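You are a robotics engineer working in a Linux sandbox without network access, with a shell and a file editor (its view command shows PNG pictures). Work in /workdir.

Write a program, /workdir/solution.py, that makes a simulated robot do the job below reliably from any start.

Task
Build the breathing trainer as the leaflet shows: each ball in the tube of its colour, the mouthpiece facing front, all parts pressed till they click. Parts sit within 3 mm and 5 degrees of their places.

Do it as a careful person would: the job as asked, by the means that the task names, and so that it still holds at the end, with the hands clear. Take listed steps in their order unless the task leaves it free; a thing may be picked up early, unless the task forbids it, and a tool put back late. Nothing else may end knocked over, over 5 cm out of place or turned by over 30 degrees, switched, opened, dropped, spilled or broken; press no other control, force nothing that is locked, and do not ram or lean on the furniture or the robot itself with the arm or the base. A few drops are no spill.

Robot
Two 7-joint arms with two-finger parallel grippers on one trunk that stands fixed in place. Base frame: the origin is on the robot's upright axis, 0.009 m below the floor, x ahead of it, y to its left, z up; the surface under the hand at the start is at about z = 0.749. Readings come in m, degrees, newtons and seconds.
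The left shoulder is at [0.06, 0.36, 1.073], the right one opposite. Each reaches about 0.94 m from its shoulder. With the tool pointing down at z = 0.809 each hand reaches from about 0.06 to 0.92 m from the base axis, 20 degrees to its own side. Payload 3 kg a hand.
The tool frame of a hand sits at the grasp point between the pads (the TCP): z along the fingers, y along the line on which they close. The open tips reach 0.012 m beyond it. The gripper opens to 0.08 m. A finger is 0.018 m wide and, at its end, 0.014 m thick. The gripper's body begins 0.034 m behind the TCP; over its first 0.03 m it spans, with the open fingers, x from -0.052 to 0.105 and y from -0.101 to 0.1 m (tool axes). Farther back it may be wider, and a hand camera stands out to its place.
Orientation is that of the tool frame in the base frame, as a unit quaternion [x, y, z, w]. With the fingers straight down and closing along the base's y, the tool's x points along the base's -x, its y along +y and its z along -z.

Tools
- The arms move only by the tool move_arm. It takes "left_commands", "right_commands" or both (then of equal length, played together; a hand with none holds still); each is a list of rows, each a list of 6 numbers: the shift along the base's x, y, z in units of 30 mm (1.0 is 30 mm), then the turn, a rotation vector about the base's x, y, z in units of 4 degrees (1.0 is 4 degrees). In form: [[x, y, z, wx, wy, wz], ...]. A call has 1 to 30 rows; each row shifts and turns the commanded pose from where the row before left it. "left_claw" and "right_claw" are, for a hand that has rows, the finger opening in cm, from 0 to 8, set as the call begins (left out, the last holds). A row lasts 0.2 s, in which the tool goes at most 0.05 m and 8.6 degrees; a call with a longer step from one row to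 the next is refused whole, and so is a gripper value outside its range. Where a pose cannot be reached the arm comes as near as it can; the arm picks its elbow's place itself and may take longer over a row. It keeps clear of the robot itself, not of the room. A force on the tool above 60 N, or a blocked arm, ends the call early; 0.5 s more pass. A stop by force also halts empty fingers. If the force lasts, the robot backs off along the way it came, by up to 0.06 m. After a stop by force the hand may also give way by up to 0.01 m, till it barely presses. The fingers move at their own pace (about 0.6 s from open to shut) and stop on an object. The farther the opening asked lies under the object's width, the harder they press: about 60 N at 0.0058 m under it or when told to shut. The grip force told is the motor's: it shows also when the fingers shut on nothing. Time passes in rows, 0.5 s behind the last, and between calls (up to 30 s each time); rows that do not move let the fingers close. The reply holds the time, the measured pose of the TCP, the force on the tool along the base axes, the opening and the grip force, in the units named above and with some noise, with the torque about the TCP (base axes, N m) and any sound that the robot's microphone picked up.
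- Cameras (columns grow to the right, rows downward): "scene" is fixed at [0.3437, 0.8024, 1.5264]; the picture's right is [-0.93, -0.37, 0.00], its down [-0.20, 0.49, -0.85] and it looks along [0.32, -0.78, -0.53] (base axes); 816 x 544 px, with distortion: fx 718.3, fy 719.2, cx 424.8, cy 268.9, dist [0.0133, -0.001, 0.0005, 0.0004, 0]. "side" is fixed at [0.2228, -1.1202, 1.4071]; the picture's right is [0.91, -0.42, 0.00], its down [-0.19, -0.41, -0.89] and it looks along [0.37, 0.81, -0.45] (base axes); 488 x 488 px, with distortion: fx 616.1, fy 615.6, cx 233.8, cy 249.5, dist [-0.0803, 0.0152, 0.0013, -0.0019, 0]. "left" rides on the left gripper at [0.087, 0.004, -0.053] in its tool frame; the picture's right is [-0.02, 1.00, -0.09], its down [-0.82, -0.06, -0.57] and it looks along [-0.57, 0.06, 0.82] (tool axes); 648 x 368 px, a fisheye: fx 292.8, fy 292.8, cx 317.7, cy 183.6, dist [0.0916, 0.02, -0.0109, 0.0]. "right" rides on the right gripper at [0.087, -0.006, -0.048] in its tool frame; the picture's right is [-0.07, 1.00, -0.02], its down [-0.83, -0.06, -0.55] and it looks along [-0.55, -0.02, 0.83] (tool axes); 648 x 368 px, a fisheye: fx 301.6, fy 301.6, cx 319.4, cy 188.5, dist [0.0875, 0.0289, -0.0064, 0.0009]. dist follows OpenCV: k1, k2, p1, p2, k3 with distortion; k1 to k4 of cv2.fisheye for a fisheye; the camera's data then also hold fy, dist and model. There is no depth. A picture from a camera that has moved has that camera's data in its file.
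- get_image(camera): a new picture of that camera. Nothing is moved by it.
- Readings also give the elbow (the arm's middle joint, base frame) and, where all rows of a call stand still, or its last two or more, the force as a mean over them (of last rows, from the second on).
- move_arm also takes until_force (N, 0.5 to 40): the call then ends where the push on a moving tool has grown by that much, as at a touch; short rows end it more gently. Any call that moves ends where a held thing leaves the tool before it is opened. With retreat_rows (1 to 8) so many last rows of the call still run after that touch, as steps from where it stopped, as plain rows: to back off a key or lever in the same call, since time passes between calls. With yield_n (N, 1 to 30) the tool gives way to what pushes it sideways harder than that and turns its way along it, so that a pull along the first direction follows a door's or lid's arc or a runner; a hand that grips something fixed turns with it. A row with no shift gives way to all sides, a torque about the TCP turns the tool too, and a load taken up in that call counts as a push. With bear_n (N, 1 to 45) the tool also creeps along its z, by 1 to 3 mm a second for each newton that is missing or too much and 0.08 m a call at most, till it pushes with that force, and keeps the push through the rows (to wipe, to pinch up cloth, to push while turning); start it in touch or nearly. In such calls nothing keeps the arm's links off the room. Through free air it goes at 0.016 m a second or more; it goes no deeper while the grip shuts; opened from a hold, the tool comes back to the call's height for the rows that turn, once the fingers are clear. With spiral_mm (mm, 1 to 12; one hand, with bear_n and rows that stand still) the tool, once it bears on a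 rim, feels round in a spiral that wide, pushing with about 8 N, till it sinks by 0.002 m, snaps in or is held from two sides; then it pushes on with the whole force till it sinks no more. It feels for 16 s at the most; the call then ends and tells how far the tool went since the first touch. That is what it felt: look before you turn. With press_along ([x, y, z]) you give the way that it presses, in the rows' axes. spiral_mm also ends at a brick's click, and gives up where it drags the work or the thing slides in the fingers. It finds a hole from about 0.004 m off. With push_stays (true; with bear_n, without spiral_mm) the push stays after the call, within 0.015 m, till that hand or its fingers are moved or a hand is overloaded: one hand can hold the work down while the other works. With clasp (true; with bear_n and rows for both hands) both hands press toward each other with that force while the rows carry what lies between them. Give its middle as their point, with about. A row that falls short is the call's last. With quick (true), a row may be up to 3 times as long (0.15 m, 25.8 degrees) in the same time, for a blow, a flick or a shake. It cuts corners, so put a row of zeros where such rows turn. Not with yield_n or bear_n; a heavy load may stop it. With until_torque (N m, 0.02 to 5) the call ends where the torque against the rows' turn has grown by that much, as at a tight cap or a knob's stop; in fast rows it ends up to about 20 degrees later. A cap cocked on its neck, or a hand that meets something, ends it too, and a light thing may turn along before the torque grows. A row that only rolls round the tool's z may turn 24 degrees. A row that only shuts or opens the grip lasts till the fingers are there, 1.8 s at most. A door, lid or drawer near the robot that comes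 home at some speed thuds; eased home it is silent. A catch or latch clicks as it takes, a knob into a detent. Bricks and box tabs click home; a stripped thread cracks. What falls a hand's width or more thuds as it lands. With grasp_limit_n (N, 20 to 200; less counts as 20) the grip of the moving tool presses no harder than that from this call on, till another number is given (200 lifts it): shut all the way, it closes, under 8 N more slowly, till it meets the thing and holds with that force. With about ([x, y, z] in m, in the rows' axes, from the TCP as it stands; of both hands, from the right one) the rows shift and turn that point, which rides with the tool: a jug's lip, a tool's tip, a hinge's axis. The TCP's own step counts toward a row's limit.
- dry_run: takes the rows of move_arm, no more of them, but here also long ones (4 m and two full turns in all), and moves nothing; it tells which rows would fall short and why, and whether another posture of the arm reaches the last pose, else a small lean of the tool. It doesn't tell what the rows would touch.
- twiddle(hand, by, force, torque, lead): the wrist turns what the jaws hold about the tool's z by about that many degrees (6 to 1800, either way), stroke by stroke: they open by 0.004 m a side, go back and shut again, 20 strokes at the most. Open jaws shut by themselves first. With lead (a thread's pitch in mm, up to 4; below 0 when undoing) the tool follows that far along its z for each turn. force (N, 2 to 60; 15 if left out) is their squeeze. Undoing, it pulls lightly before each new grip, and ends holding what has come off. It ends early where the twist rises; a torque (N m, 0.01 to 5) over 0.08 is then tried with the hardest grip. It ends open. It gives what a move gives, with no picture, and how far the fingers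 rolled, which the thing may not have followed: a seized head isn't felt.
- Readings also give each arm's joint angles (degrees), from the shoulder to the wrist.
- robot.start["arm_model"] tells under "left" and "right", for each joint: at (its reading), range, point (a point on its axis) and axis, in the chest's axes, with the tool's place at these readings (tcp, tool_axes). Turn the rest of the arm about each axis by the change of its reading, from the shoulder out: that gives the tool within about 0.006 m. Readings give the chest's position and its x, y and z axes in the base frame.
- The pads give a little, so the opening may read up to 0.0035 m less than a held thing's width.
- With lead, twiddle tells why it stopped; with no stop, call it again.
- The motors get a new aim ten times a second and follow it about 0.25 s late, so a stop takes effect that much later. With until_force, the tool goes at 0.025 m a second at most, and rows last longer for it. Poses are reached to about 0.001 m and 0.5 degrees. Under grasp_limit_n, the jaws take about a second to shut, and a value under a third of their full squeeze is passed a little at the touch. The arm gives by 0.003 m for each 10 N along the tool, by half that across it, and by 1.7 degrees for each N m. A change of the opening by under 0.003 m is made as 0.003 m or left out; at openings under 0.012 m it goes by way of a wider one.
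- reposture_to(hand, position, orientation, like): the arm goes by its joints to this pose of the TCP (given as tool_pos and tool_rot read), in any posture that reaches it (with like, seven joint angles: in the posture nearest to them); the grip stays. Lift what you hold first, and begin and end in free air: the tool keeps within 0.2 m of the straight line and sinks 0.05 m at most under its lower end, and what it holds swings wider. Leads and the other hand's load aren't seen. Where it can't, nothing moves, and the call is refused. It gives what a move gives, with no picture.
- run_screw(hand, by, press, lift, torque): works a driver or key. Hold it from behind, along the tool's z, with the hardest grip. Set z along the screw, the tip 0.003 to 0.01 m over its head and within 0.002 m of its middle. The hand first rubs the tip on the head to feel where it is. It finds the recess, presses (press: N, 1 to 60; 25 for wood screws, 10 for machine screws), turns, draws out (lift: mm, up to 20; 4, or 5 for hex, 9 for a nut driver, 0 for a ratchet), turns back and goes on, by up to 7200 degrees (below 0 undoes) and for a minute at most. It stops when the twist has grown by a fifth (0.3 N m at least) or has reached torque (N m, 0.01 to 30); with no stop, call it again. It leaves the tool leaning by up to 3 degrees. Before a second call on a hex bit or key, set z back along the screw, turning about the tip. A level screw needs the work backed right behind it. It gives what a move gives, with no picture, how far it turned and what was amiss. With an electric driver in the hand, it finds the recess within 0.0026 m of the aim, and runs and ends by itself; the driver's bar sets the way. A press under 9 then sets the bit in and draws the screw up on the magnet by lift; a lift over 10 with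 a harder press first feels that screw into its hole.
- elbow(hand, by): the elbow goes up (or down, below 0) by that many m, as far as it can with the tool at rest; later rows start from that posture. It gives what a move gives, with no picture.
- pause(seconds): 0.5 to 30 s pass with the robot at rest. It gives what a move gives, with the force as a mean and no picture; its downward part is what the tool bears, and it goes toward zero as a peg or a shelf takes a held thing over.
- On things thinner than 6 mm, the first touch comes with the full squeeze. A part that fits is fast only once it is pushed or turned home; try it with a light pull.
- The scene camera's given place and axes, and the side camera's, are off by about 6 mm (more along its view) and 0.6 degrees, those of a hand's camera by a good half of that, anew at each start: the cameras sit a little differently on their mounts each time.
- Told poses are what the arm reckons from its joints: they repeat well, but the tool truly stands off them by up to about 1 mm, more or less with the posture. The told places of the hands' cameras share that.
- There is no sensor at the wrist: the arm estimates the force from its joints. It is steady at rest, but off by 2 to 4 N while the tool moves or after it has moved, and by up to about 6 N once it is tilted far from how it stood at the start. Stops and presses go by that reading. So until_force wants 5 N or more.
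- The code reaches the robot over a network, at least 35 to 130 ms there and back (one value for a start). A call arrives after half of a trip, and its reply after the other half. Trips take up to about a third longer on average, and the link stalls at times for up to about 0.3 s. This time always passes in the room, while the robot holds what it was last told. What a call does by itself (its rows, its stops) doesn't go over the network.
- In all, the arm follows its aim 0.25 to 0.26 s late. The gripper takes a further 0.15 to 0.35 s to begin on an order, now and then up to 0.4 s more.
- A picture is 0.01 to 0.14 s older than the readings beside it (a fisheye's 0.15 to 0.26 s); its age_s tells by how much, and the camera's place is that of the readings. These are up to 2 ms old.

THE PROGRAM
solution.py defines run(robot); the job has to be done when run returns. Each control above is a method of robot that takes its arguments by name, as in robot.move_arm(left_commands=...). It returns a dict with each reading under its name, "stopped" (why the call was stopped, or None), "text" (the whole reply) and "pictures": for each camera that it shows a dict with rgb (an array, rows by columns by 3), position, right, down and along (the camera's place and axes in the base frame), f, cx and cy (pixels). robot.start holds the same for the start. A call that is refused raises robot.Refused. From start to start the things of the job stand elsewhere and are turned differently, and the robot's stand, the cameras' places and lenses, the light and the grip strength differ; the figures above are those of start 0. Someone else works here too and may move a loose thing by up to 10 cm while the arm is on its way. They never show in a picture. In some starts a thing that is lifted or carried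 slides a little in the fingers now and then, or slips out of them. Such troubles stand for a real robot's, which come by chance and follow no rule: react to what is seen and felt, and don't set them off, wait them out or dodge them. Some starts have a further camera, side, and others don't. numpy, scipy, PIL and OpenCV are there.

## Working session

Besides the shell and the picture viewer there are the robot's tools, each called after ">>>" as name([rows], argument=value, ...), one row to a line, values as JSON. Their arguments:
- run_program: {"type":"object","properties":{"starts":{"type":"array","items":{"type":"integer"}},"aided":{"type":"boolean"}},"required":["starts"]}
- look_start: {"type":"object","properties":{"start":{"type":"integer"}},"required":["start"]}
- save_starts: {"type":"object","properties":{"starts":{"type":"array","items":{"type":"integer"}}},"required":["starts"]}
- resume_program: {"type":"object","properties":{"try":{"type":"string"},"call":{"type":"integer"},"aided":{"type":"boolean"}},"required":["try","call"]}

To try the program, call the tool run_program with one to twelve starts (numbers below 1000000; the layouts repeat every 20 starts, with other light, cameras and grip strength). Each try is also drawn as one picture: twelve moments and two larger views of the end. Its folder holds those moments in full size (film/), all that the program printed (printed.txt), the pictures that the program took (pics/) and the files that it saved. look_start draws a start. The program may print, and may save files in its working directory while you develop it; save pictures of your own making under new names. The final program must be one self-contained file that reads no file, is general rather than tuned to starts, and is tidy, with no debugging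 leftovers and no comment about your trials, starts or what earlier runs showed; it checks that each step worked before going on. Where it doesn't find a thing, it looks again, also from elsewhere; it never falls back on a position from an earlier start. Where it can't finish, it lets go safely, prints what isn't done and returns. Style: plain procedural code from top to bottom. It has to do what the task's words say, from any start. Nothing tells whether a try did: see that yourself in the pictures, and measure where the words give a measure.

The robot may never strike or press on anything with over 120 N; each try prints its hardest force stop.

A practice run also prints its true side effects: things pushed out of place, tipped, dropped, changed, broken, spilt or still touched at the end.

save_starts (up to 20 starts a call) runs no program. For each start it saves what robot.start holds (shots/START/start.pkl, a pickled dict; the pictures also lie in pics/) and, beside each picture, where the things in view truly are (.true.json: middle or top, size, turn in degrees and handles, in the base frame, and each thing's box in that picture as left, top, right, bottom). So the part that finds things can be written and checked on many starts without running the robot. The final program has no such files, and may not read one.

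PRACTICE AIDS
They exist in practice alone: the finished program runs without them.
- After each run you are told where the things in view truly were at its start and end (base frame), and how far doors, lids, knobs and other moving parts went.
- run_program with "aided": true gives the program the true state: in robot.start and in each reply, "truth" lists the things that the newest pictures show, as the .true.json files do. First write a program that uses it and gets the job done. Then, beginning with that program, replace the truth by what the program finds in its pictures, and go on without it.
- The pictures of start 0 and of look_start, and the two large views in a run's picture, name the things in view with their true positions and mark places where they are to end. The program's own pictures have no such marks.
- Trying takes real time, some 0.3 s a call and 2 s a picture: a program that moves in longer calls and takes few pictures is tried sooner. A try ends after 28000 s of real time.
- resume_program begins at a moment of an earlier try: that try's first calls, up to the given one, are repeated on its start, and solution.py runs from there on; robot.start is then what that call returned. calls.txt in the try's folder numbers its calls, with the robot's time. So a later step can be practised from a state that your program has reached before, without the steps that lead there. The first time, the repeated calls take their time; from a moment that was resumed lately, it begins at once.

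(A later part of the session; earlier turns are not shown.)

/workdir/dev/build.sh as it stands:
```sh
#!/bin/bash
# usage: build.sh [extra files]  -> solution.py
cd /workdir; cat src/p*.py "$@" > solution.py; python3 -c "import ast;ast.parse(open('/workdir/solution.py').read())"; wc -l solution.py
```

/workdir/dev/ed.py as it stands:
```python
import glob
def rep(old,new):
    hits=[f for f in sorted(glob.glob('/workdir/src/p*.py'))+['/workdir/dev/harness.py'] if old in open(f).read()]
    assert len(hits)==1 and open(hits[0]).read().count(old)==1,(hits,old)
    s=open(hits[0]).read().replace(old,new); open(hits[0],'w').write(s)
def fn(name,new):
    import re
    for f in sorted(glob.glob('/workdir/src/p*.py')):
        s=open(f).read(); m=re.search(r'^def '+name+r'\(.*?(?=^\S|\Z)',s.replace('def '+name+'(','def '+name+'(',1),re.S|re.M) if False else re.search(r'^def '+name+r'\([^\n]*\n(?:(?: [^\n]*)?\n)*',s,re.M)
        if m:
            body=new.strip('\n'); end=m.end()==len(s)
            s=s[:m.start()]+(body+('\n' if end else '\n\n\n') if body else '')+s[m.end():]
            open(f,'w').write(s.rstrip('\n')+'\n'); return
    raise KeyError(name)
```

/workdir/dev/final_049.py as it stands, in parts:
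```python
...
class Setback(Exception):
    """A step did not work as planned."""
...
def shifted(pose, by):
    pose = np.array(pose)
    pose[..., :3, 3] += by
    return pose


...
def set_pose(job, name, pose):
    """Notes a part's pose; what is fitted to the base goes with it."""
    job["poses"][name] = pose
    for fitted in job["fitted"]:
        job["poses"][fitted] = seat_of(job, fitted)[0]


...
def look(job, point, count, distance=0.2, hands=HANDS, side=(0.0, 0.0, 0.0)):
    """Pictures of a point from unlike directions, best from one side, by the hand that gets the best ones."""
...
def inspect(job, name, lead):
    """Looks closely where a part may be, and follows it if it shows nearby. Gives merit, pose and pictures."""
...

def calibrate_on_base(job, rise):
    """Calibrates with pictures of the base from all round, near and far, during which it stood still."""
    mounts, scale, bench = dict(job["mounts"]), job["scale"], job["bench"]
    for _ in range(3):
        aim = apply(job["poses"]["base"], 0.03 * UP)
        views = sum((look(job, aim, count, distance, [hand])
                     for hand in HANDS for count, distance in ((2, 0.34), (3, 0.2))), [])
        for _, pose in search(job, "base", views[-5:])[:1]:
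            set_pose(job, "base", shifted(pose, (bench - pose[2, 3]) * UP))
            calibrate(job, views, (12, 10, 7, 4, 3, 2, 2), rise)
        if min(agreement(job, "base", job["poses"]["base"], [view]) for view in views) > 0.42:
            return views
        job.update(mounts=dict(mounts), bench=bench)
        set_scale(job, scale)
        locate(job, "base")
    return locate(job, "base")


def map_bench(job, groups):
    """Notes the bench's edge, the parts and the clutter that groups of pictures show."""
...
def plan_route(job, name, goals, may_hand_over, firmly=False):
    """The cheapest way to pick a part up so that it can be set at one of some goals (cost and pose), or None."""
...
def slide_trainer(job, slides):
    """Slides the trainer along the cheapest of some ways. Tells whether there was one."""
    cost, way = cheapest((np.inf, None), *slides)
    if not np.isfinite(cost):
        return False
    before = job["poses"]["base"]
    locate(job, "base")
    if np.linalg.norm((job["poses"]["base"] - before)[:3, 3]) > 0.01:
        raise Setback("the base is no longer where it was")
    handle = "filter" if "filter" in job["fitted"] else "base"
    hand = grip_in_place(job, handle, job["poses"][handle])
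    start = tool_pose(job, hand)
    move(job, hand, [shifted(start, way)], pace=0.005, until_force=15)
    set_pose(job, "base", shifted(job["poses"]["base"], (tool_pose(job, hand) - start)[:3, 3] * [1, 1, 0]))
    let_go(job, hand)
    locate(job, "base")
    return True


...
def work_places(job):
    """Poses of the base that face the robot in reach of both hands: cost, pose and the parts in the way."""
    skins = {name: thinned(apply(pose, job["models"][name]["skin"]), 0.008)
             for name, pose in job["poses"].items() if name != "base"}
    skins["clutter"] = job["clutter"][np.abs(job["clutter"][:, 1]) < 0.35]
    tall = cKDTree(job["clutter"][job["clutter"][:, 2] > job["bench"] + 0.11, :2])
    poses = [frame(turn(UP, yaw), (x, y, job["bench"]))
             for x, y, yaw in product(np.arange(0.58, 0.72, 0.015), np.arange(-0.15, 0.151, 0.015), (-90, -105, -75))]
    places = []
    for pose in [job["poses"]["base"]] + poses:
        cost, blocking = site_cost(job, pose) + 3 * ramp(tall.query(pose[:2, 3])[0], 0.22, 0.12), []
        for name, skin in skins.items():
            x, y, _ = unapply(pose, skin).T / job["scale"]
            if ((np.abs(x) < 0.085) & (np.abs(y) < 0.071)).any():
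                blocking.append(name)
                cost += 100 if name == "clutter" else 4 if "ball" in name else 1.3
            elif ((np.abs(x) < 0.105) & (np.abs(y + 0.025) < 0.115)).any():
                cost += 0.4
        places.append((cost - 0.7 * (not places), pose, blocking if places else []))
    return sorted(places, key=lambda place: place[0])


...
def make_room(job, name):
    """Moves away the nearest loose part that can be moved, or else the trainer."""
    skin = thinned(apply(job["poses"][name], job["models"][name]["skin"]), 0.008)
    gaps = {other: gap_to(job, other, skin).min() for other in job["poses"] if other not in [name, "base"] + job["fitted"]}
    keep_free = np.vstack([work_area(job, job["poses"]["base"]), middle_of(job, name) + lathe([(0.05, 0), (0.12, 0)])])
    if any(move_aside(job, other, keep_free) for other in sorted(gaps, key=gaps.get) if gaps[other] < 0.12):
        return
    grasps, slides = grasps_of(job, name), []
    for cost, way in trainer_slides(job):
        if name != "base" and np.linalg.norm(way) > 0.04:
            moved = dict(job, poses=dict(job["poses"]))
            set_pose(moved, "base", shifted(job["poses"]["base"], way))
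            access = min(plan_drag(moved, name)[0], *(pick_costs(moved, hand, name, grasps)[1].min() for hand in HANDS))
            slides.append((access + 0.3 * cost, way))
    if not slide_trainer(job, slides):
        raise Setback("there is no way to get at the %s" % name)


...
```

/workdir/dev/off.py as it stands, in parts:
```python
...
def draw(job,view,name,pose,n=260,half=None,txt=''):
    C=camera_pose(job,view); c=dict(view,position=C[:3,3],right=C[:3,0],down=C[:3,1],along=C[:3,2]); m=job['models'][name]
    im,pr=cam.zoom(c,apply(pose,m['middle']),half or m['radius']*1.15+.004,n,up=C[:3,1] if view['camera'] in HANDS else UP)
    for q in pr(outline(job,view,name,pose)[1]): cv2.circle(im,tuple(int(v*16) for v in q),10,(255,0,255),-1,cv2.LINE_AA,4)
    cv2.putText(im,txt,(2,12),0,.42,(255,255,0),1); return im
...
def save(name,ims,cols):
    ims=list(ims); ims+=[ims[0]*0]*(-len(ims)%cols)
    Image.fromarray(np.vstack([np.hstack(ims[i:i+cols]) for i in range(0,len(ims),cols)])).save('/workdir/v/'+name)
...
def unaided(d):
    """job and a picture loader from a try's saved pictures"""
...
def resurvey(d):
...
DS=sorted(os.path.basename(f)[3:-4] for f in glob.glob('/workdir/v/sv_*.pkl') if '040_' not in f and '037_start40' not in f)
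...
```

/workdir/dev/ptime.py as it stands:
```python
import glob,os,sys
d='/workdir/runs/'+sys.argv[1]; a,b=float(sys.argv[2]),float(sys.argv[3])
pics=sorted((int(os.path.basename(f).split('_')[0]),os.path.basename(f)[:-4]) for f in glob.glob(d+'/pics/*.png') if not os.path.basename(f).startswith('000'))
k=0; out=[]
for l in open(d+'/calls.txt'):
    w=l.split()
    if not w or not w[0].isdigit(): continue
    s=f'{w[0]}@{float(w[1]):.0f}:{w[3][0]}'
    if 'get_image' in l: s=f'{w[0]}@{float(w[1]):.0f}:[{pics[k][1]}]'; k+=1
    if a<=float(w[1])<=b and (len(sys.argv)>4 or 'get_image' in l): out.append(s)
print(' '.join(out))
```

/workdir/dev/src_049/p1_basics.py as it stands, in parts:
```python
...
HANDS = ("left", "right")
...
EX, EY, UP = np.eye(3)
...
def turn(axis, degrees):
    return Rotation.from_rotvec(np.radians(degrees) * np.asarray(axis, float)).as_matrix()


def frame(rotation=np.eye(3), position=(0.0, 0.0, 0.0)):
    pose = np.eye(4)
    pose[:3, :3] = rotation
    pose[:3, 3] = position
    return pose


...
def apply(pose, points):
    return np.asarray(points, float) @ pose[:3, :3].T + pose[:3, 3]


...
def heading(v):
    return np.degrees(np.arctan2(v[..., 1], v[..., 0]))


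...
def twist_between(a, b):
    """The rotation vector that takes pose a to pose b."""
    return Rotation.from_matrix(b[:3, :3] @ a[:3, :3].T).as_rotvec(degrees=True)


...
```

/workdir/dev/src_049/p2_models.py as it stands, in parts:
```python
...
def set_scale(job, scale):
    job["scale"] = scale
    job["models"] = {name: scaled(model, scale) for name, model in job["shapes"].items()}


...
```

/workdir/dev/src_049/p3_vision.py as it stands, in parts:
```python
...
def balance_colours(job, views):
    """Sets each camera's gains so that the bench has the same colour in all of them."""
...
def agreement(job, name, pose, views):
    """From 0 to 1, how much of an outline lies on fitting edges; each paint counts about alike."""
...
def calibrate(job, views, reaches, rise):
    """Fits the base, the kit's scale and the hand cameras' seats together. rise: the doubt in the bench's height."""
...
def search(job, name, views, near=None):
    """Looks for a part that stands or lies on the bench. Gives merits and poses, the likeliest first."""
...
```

```bash
cd /workdir; python3 dev/ptime.py 049_start66 60 520 all | cut -c1-3000; cat > dev/t16.py <<'EOF'
exec(open('/workdir/dev/off.py').read())
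d='049_start66'
job,fs,load=unaided(d); V=[load(f) for f in fs[:70]]; views=V[:24:3]; groups=[V[k:k+3] for k in range(0,24,3)]
balance_colours(job,views); print(job['gains']); f=search(job,'base',views); print([(round(m,2),p[:3,3],round(heading(p[:3,0]))) for m,p in f[:3]])
job['poses']={'base':f[0][1]}
calibrate(job,views,(8,8,6,4,3),.02); print(job['bench'],job['scale'],job['poses']['base'][:3,3],[round(agreement(job,'base',job['poses']['base'],[v]),2) for v in views])
for h in HANDS: print(h,job['mounts'][h][:3,3]*1000,twist_between(np.eye(4),job['mounts'][h]))
close=V[24:34]
job['poses']={'base':search(job,'base',close[-5:])[0][1]}; calibrate(job,close,(12,10,7,4,3,2,2),.02)
print(job['bench'],job['scale'],job['poses']['base'][:3,3],[round(agreement(job,'base',job['poses']['base'],[v]),2) for v in close])
for h in HANDS: print(h,job['mounts'][h][:3,3]*1000,twist_between(np.eye(4),job['mounts'][h]))
save('a.png',[draw(job,v,'base',job['poses']['base'],txt=f"{v['n']} {v['camera']}") for v in close],5)
EOF
python3 dev/t16.py
```

```text
55@60:m 56@61:m 57@62:p 58@62:[067_left] 59@62:d 60@64:m 61@65:m 62@66:p 63@66:[072_left] 64@66:d 65@70:m 66@71:m 67@71:d 68@74:m 69@75:m 70@76:p 71@76:[082_right] 72@76:d 73@78:m 74@79:m 75@80:p 76@80:[087_right] 77@81:d 78@82:m 79@83:m 80@84:p 81@85:[093_right] 82@85:d 83@90:m 84@91:m 85@92:p 86@92:[099_right] 87@92:d 88@94:m 89@95:m 90@96:p 91@96:[105_right] 92@96:d 93@98:m 94@99:m 95@100:p 96@100:[110_right] 97@100:d 98@104:m 99@104:m 100@106:p 101@106:[116_right] 102@106:d 103@108:m 104@109:m 105@110:p 106@110:[122_right] 107@110:d 108@112:m 109@112:m 110@114:p 111@114:[127_right] 112@114:d 113@117:m 114@118:m 115@119:p 116@119:[133_right] 117@120:d 118@121:m 119@122:m 120@124:p 121@124:[139_right] 122@124:d 123@125:m 124@126:m 125@128:p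 126@128:[144_right] 127@152:d 128@155:m 129@156:m 130@158:m 131@158:d 132@164:m 133@166:m 134@169:m 135@170:m 136@170:d 137@175:m 138@176:m 139@177:m 140@179:p 141@179:[162_left] 142@179:d 143@183:m 144@184:m 145@185:p 146@185:[168_left] 147@185:d 148@189:m 149@189:m 150@191:p 151@191:[173_left] 152@191:d 153@194:m 154@194:m 155@196:p 156@196:[179_left] 157@196:d 158@202:m 159@204:m 160@206:m 161@207:p 162@207:[186_left] 163@207:d 164@214:m 165@217:m 166@218:m 167@218:d 168@224:m 169@225:m 170@226:p 171@226:[196_right] 172@227:d 173@232:m 174@233:m 175@235:p 176@235:[202_right] 177@235:d 178@237:m 179@238:m 180@240:p 181@240:[207_right] 182@240:d 183@244:m 184@245:m 185@246:p 186@246:[213_right] 187@246:d 188@251:m 189@252:m 190@253:p 191@253:[218_right] 192@259:d 193@261:m 194@262:m 195@263:p 196@263:[224_right] 197@263:d 198@268:m 199@268:m 200@270:p 201@270:[229_right] 202@273:d 203@274:m 204@275:m 205@276:p 206@276:[235_right] 207@277:d 208@281:m 209@282:m 210@283:p 211@283:[240_right] 212@289:d 213@290:m 214@291:m 215@292:p 216@293:[246_right] 217@293:d 218@297:m 219@298:m 220@299:p 221@299:[251_right] 222@299:d 223@304:m 224@305:m 225@307:p 226@307:[257_right] 227@307:d 228@312:m 229@312:m 230@314:p 231@314:[262_right] 232@318:d 233@322:m 234@323:m 235@324:p 236@324:[268_right] 237@324:d 238@329:m 239@330:m 240@331:p 241@331:[273_right] 242@334:d 243@335:m 244@336:m 245@338:p 246@338:[278_right] 247@338:d 248@342:m 249@342:m 250@344:p 251@344:[284_right] 252@348:d 253@354:m 254@355:m 255@355:d 256@362:m 257@364:m 258@365:m 259@366:p 260@366:[294_left] 261@366:d 262@371:m 263@372:m 264@373:p 265@373:[299_left] 266@374:d 267@378:m 268@380:m 269@381:p 270@381:[305_left] 271@381:d 272@388:m 273@389:m 274@390:m 275@392:p 276@392:[311_left] 277@392:d 278@394:m 279@395:m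 280@397:p 281@397:[316_left] 282@397:d 283@404:m 284@406:m 285@407:m 286@407:d 287@413:m 288@414:m 289@415:p 290@415:[326_right] 291@415:d 292@419:m 293@420:m 294@422:p 295@422:[331_right] 296@422:d 297@428:m 298@428:m 299@430:p 300@430:[337_right] 301@430:d 302@434:m 303@435:m 304@436:p 305@436:[342_right] 306@436:d 307@441:m 308@442:m 309@443:p 310@443:[347_right] 311@448:d 312@450:m 313@451:m 314@452:p 315@452:[353_right] 316@452:d 317@457
{'right': array([0.004, 0.004, 0.004], dtype=float32), 'left': array([0.004, 0.004, 0.004], dtype=float32)}
[(0.4, array([ 0.801, -0.152,  0.746]), 12), (0.4, array([ 0.801, -0.152,  0.746]), 12), (0.4, array([ 0.801, -0.152,  0.746]), 12)]
0.7454100371234268 1.0167810055142945 [ 0.804 -0.15   0.745] [0.4, 0.52, 0.5, 0.37, 0.3, 0.45, 0.55, 0.53]
left [-0.772  0.946  0.041] [-0.235  0.416 -0.082]
right [0.82  1.8   1.295] [ 0.02   0.268 -0.055]
0.74411760682319 1.0170586170969256 [ 0.806 -0.147  0.744] [0.57, 0.36, 0.59, 0.69, 0.6, 0.63, 0.6, 0.76, 0.76, 0.75]
left [ 3.573 -0.997  3.901] [-0.637  0.025 -0.032]
right [2.365 1.938 3.736] [-0.153  0.314  0.065]
```

View /workdir/v/a.png

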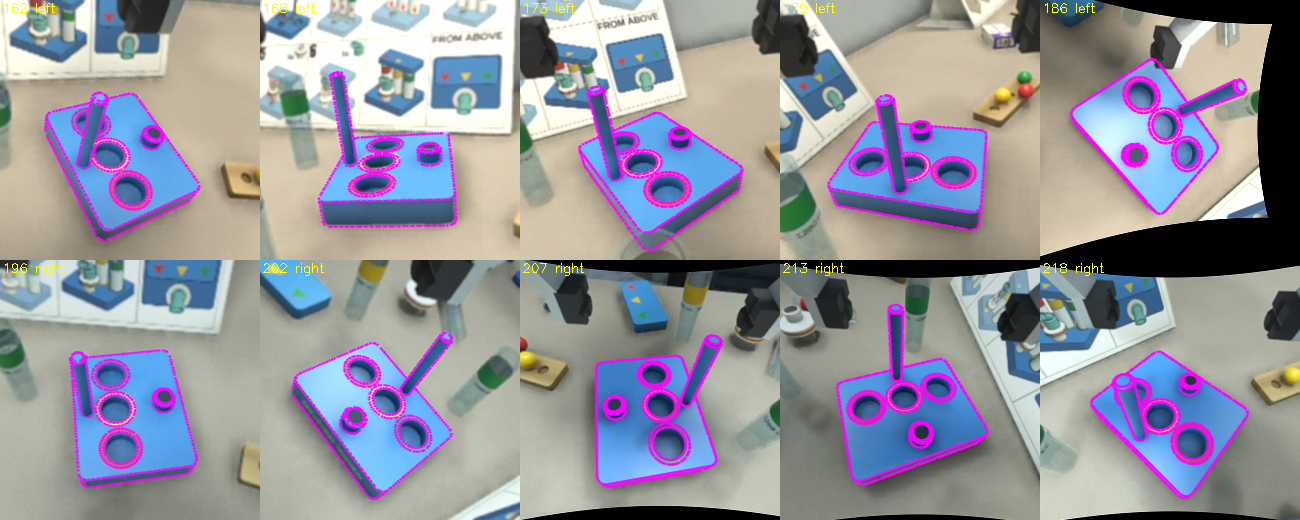

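```bash
cd /workdir && grep -H calibrate_on_base runs/04[078]_start*/trace.txt | sed 's/runs.//; s/.trace.txt//' | cut -c1-130; cat > dev/t16.py <<'EOF'
exec(open('/workdir/dev/off.py').read())
d='049_start66'
job,fs,load=unaided(d); V=[load(f) for f in fs[:260]]; views=V[:24:3]
print(''.join(v['camera'][0] for v in V))
balance_colours(job,views); job['poses']={'base':search(job,'base',views)[0][1]}
calibrate(job,views,(8,8,6,4,3),.02); m0=dict(job['mounts']); s0=job['scale']; p0=job['poses']['base']
s=''.join(v['camera'][0] for v in V); import re
for m in list(re.finditer('lllllrrrrr',s))[1:6]:
    close=V[m.start():m.end()]; job['mounts']=dict(m0); set_scale(job,s0); job['poses']={'base':p0}
    calibrate(job,close,(12,10,7,4,3,2,2),.02)
    print(m.start(),close[0]['n'],round(job['bench'],4),[round(agreement(job,'base',job['poses']['base'],[v]),2) for v in close],[(job['mounts'][h][:3,3]*1000).round(1) for h in HANDS])
EOF
python3 dev/t16.py
```

```text
040_start47: 350  calibrate_on_base -> [0.59, 0.76] [28s]
040_start49: 192  calibrate_on_base -> [0.48, 0.58, 0.78, 0.85, 0.75, 0.43, 0.43, 0.55, 0.63, 0.77] [6s]
040_start50: 192  calibrate_on_base -> [0.73, 0.65, 0.71, 0.83, 0.84, 0.69, 0.66, 0.9, 0.81, 0.85] [6s]
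040_start52: 190  calibrate_on_base -> [0.62, 0.6, 0.73, 0.71, 0.89, 0.61, 0.65, 0.79, 0.71, 0.81] [6s]
040_start54: 192  calibrate_on_base -> [0.7, 0.63, 0.69, 0.71, 0.75, 0.77, 0.73, 0.87, 0.91, 0.88] [6s]
040_start57: 354  calibrate_on_base -> [0.79, 0.83] [30s]
040_start59: 447  calibrate_on_base -> [0.47, 0.46, 0.76, 0.77, 0.63, 0.47, 0.52, 0.69, 0.76, 0.73] [55s]
047_start40: 191  calibrate_on_base -> [0.84, 0.74, 0.88, 0.59, 0.8, 0.7, 0.78, 0.82, 0.8, 0.62] [7s]
047_start42: 193  calibrate_on_base -> [0.68, 0.63, 0.76, 0.62, 0.54, 0.83, 0.84, 0.89, 0.87, 0.88] [7s]
047_start49: 191  calibrate_on_base -> [0.47, 0.5, 0.78, 0.84, 0.74, 0.42, 0.45, 0.78, 0.63, 0.59] [7s]
047_start50: 192  calibrate_on_base -> [0.71, 0.66, 0.72, 0.87, 0.86, 0.69, 0.69, 0.89, 0.74, 0.8] [7s]
047_start53: 191  calibrate_on_base -> [0.64, 0.66, 0.72, 0.7, 0.77, 0.82, 0.78, 0.86, 0.81, 0.86] [7s]
047_start54: 192  calibrate_on_base -> [0.68, 0.62, 0.74, 0.78, 0.74, 0.76, 0.77, 0.85, 0.68, 0.88] [7s]
047_start57: 354  calibrate_on_base -> [0.66, 0.8] [35s]
047_start59: 191  calibrate_on_base -> [0.49, 0.48, 0.78, 0.78, 0.66, 0.48, 0.51, 0.68, 0.79, 0.72] [7s]
048_start41: 192  calibrate_on_base -> [0.7, 0.75, 0.79, 0.7, 0.72, 0.69, 0.7, 0.68, 0.78, 0.53] [6s]
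048_start48: 191  calibrate_on_base -> [0.75, 0.81, 0.83, 0.84, 0.87, 0.59, 0.62, 0.78, 0.77, 0.63] [6s]
048_start54: 193  calibrate_on_base -> [0.72, 0.63, 0.75, 0.73, 0.79, 0.75, 0.68, 0.88, 0.88, 0.86] [6s]
llllllllllllrrrrrrrrrrrrlllllrrrrrrrrrrrrrrrrrlllllrrrrrrrrrrrrrrrrrllllrrrrrrrrllllrrrrrrrrlllllrrrrrrrrrrrrrrrrrllllrrrrrrrrllllrrrrrrrrrrrrrrrrrrrrllllrrrrrrrrllllrrrrrrrrrrrrrrrrrllllllllllllllllrrrrrrrrllllllllllllrrrrrrrrrrrrllllllllllllllllllllllllllllr
24 162 0.7441 [0.57, 0.36, 0.6, 0.68, 0.6, 0.63, 0.59, 0.76, 0.77, 0.75] [array([ 3.6, -0.9,  4. ]), array([2.4, 1.9, 3.9])]
46 294 0.7439 [0.53, 0.4, 0.61, 0.75, 0.58, 0.64, 0.56, 0.75, 0.76, 0.76] [array([ 3.1, -0.6,  3.8]), array([2.1, 2.1, 4.2])]
92 558 0.7444 [0.5, 0.37, 0.6, 0.7, 0.6, 0.6, 0.54, 0.79, 0.74, 0.76] [array([ 3.6, -0.4,  4. ]), array([2.3, 2.2, 3.9])]
194 1127 0.7445 [0.78, 0.43, 0.32, 0.51, 0.41, 0.05, 0.42, 0.54, 0.46, 0.61] [array([1.9, 0.7, 1.5]), array([2.6, 2.6, 2.6])]
214 1238 0.7452 [0.0, 0.43, 0.37, 0.48, 0.41, 0.0, 0.44, 0.5, 0.49, 0.62] [array([ 0.1,  0.7, -0.5]), array([1.8, 1.7, 1.3])]
```

```bash
cd /workdir && cat > dev/t16.py <<'EOF'
exec(open('/workdir/dev/off.py').read())
rng=np.random.default_rng(0)
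ds=[d for d in DS if d[:3] in('037','039')]+[f'049_start{s}' for s in range(60,70)]
ds=sorted(set(ds))[int(sys.argv[1])::2]
for d in ds:
    job,groups,close=resurvey(d); p0=job['poses']['base']; m0=dict(job['mounts']); s0=job['scale']
    a=[agreement(job,'base',p0,[v]) for v in close]
    out=f"{d} still {min(a):.2f}/{np.median(a):.2f} |"
    for mm in (3,6,15):
        k=rng.integers(1,10); S=frame(position=turn(UP,rng.uniform(0,360))@EX*mm/1000)
        vs=[dict(v,told=S@v['told'],hands={h:(S@t,w) for h,(t,w) in v['hands'].items()}) if i<k else v for i,v in enumerate(close)]
        job['mounts']=dict(m0); set_scale(job,s0); job['poses']['base']=p0
        calibrate(job,vs,(12,10,7,4,3,2,2),1e-6)
        a=[agreement(job,'base',job['poses']['base'],[v]) for v in vs]
        e=max(np.linalg.norm(apply(job['mounts'][h],.15*UP)-apply(m0[h],.15*UP)) for h in HANDS)
        out+=f" {mm}mm k{k}: {min(a):.2f}/{np.median(a):.2f} e{e*1000:.1f} |"
    print(out,flush=True)
EOF
(timeout 560 python3 dev/t16.py 0 > /tmp/a0.txt 2>&1 & timeout 560 python3 dev/t16.py 1 > /tmp/a1.txt 2>&1; wait); sort /tmp/a0.txt /tmp/a1.txt
```

```text
037_start41 still 0.55/0.73 | 3mm k8: 0.20/0.72 e0.2 | 6mm k6: 0.06/0.72 e6.0 | 15mm k1: 0.06/0.72 e0.2 |
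037_start42 still 0.55/0.76 | 3mm k8: 0.52/0.70 e2.6 | 6mm k6: 0.09/0.57 e10.4 | 15mm k1: 0.10/0.77 e0.1 |
037_start43 still 0.62/0.80 | 3mm k1: 0.37/0.80 e0.1 | 6mm k5: 0.26/0.59 e13.1 | 15mm k6: 0.04/0.24 e8.2 |
037_start44 still 0.61/0.70 | 3mm k1: 0.37/0.66 e0.4 | 6mm k5: 0.11/0.57 e10.8 | 15mm k6: 0.05/0.10 e9.9 |
037_start45 still 0.68/0.73 | 3mm k6: 0.39/0.67 e9.0 | 6mm k9: 0.17/0.73 e0.7 | 15mm k4: 0.08/0.73 e3.7 |
037_start46 still 0.64/0.77 | 3mm k6: 0.24/0.66 e2.6 | 6mm k9: 0.15/0.75 e0.6 | 15mm k4: 0.12/0.75 e1.3 |
037_start47 still 0.44/0.68 | 3mm k8: 0.23/0.46 e3.1 | 6mm k8: 0.20/0.37 e4.2 | 15mm k2: 0.04/0.68 e0.7 |
037_start48 still 0.64/0.77 | 3mm k8: 0.20/0.72 e5.3 | 6mm k8: 0.13/0.72 e0.1 | 15mm k2: 0.09/0.72 e0.2 |
037_start49 still 0.41/0.60 | 3mm k1: 0.20/0.60 e0.6 | 6mm k3: 0.10/0.50 e1.3 | 15mm k1: 0.05/0.60 e0.3 |
039_start50 still 0.64/0.74 | 3mm k1: 0.31/0.73 e0.1 | 6mm k3: 0.14/0.72 e3.9 | 15mm k1: 0.08/0.73 e0.0 |
039_start51 still 0.63/0.83 | 3mm k2: 0.36/0.79 e0.7 | 6mm k3: 0.18/0.73 e0.5 | 15mm k6: 0.04/0.65 e14.6 |
039_start52 still 0.54/0.74 | 3mm k2: 0.19/0.74 e0.8 | 6mm k3: 0.09/0.70 e0.9 | 15mm k6: 0.04/0.19 e3.2 |
039_start53 still 0.53/0.78 | 3mm k8: 0.50/0.72 e3.0 | 6mm k9: 0.17/0.74 e1.7 | 15mm k8: 0.09/0.23 e11.2 |
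039_start54 still 0.65/0.74 | 3mm k8: 0.21/0.74 e4.4 | 6mm k9: 0.11/0.74 e0.4 | 15mm k8: 0.09/0.30 e14.0 |
039_start55 still 0.50/0.67 | 3mm k7: 0.22/0.63 e8.0 | 6mm k6: 0.18/0.34 e3.8 | 15mm k7: 0.06/0.20 e14.1 |
039_start56 still 0.62/0.84 | 3mm k7: 0.14/0.83 e3.4 | 6mm k6: 0.07/0.85 e7.2 | 15mm k7: 0.07/0.17 e20.5 |
039_start57 still 0.39/0.61 | 3mm k4: 0.43/0.73 e1.7 | 6mm k5: 0.15/0.45 e10.2 | 15mm k5: 0.05/0.46 e13.1 |
039_start58 still 0.63/0.74 | 3mm k4: 0.19/0.73 e3.2 | 6mm k5: 0.11/0.57 e12.8 | 15mm k5: 0.06/0.57 e11.3 |
039_start59 still 0.39/0.68 | 3mm k4: 0.14/0.55 e3.7 | 6mm k7: 0.05/0.43 e7.3 | 15mm k6: 0.06/0.14 e5.5 |
049_start60 still 0.57/0.73 | 3mm k4: 0.34/0.68 e2.5 | 6mm k7: 0.09/0.56 e10.1 | 15mm k6: 0.04/0.20 e9.3 |
049_start61 still 0.70/0.75 | 3mm k3: 0.45/0.74 e2.0 | 6mm k9: 0.12/0.77 e0.8 | 15mm k1: 0.06/0.74 e0.2 |
049_start62 still 0.52/0.64 | 3mm k3: 0.29/0.65 e3.7 | 6mm k9: 0.17/0.62 e1.5 | 15mm k1: 0.08/0.66 e0.6 |
049_start63 still 0.70/0.78 | 3mm k1: 0.29/0.78 e0.0 | 6mm k3: 0.15/0.75 e0.3 | 15mm k3: 0.07/0.75 e0.2 |
049_start64 still 0.56/0.75 | 3mm k1: 0.23/0.77 e0.3 | 6mm k3: 0.08/0.72 e2.4 | 15mm k3: 0.05/0.74 e0.9 |
049_start65 still 0.62/0.75 | 3mm k7: 0.11/0.69 e3.6 | 6mm k4: 0.11/0.61 e13.1 | 15mm k9: 0.07/0.22 e7.9 |
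049_start66 still 0.36/0.61 | 3mm k7: 0.17/0.44 e14.2 | 6mm k4: 0.15/0.57 e3.7 | 15mm k9: 0.06/0.24 e8.3 |
049_start67 still 0.51/0.69 | 3mm k8: 0.26/0.63 e5.6 | 6mm k6: 0.13/0.58 e25.1 | 15mm k4: 0.14/0.62 e17.7 |
049_start68 still 0.63/0.70 | 3mm k8: 0.34/0.61 e1.8 | 6mm k6: 0.08/0.46 e25.4 | 15mm k4: 0.04/0.53 e2.3 |
049_start69 still 0.60/0.80 | 3mm k6: 0.12/0.64 e2.9 | 6mm k6: 0.11/0.61 e7.5 | 15mm k9: 0.04/0.34 e9.0 |
```

```bash
cd /workdir && cat > /tmp/e.py <<'EOF'
exec(open('/workdir/dev/ed.py').read())
fn('calibrate_on_base','''
def calibrate_on_base(job, rise):
    """Calibrates with pictures of the base from all round, near and far; anew if it seems to have moved between them."""
    mounts, scale, bench = dict(job["mounts"]), job["scale"], job["bench"]
    for least in (0.3, 0.3, 0.0):
        aim = apply(job["poses"]["base"], 0.03 * UP)
        views = sum((look(job, aim, count, distance, [hand])
                     for hand in HANDS for count, distance in ((2, 0.34), (3, 0.2))), [])
        for _, pose in search(job, "base", views[-5:])[:1]:
            set_pose(job, "base", shifted(pose, (bench - pose[2, 3]) * UP))
            calibrate(job, views, (12, 10, 7, 4, 3, 2, 2), rise)
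        agreed = [agreement(job, "base", job["poses"]["base"], [view]) for view in views]
        if min(agreed) >= least and np.median(agreed) > 0.45:
            return views
        job.update(mounts=dict(mounts), bench=bench)
        set_scale(job, scale)
        set_pose(job, "base", inspect(job, "base", job["poses"]["base"])[1])
    raise Setback("the cameras could not be calibrated")
''')
rep('''    handle = "filter" if "filter" in job["fitted"] else "base"
''','''    handle = next((name for name in ("filter", "top") if name in job["fitted"]
                   and plan_route(job, name, [(0.0, job["poses"][name])], False)), "base")
''')
rep('''        if name != "base" and np.linalg.norm(way) > 0.04:
''','''        if np.linalg.norm(way) > 0.04:
''')
rep('''            slides.append((access + 0.3 * cost, way))
''','''            slides.append((cost if name == "base" else access + 0.3 * cost, way))
''')
rep('(np.abs(y + 0.025) < 0.115)','(np.abs(y - 0.02) < 0.16)')
EOF
python3 /tmp/e.py; python3 dev/lint.py; dev/build.sh dev/harness.py
```

```text
unused: []
long lines []
2385 solution.py
```

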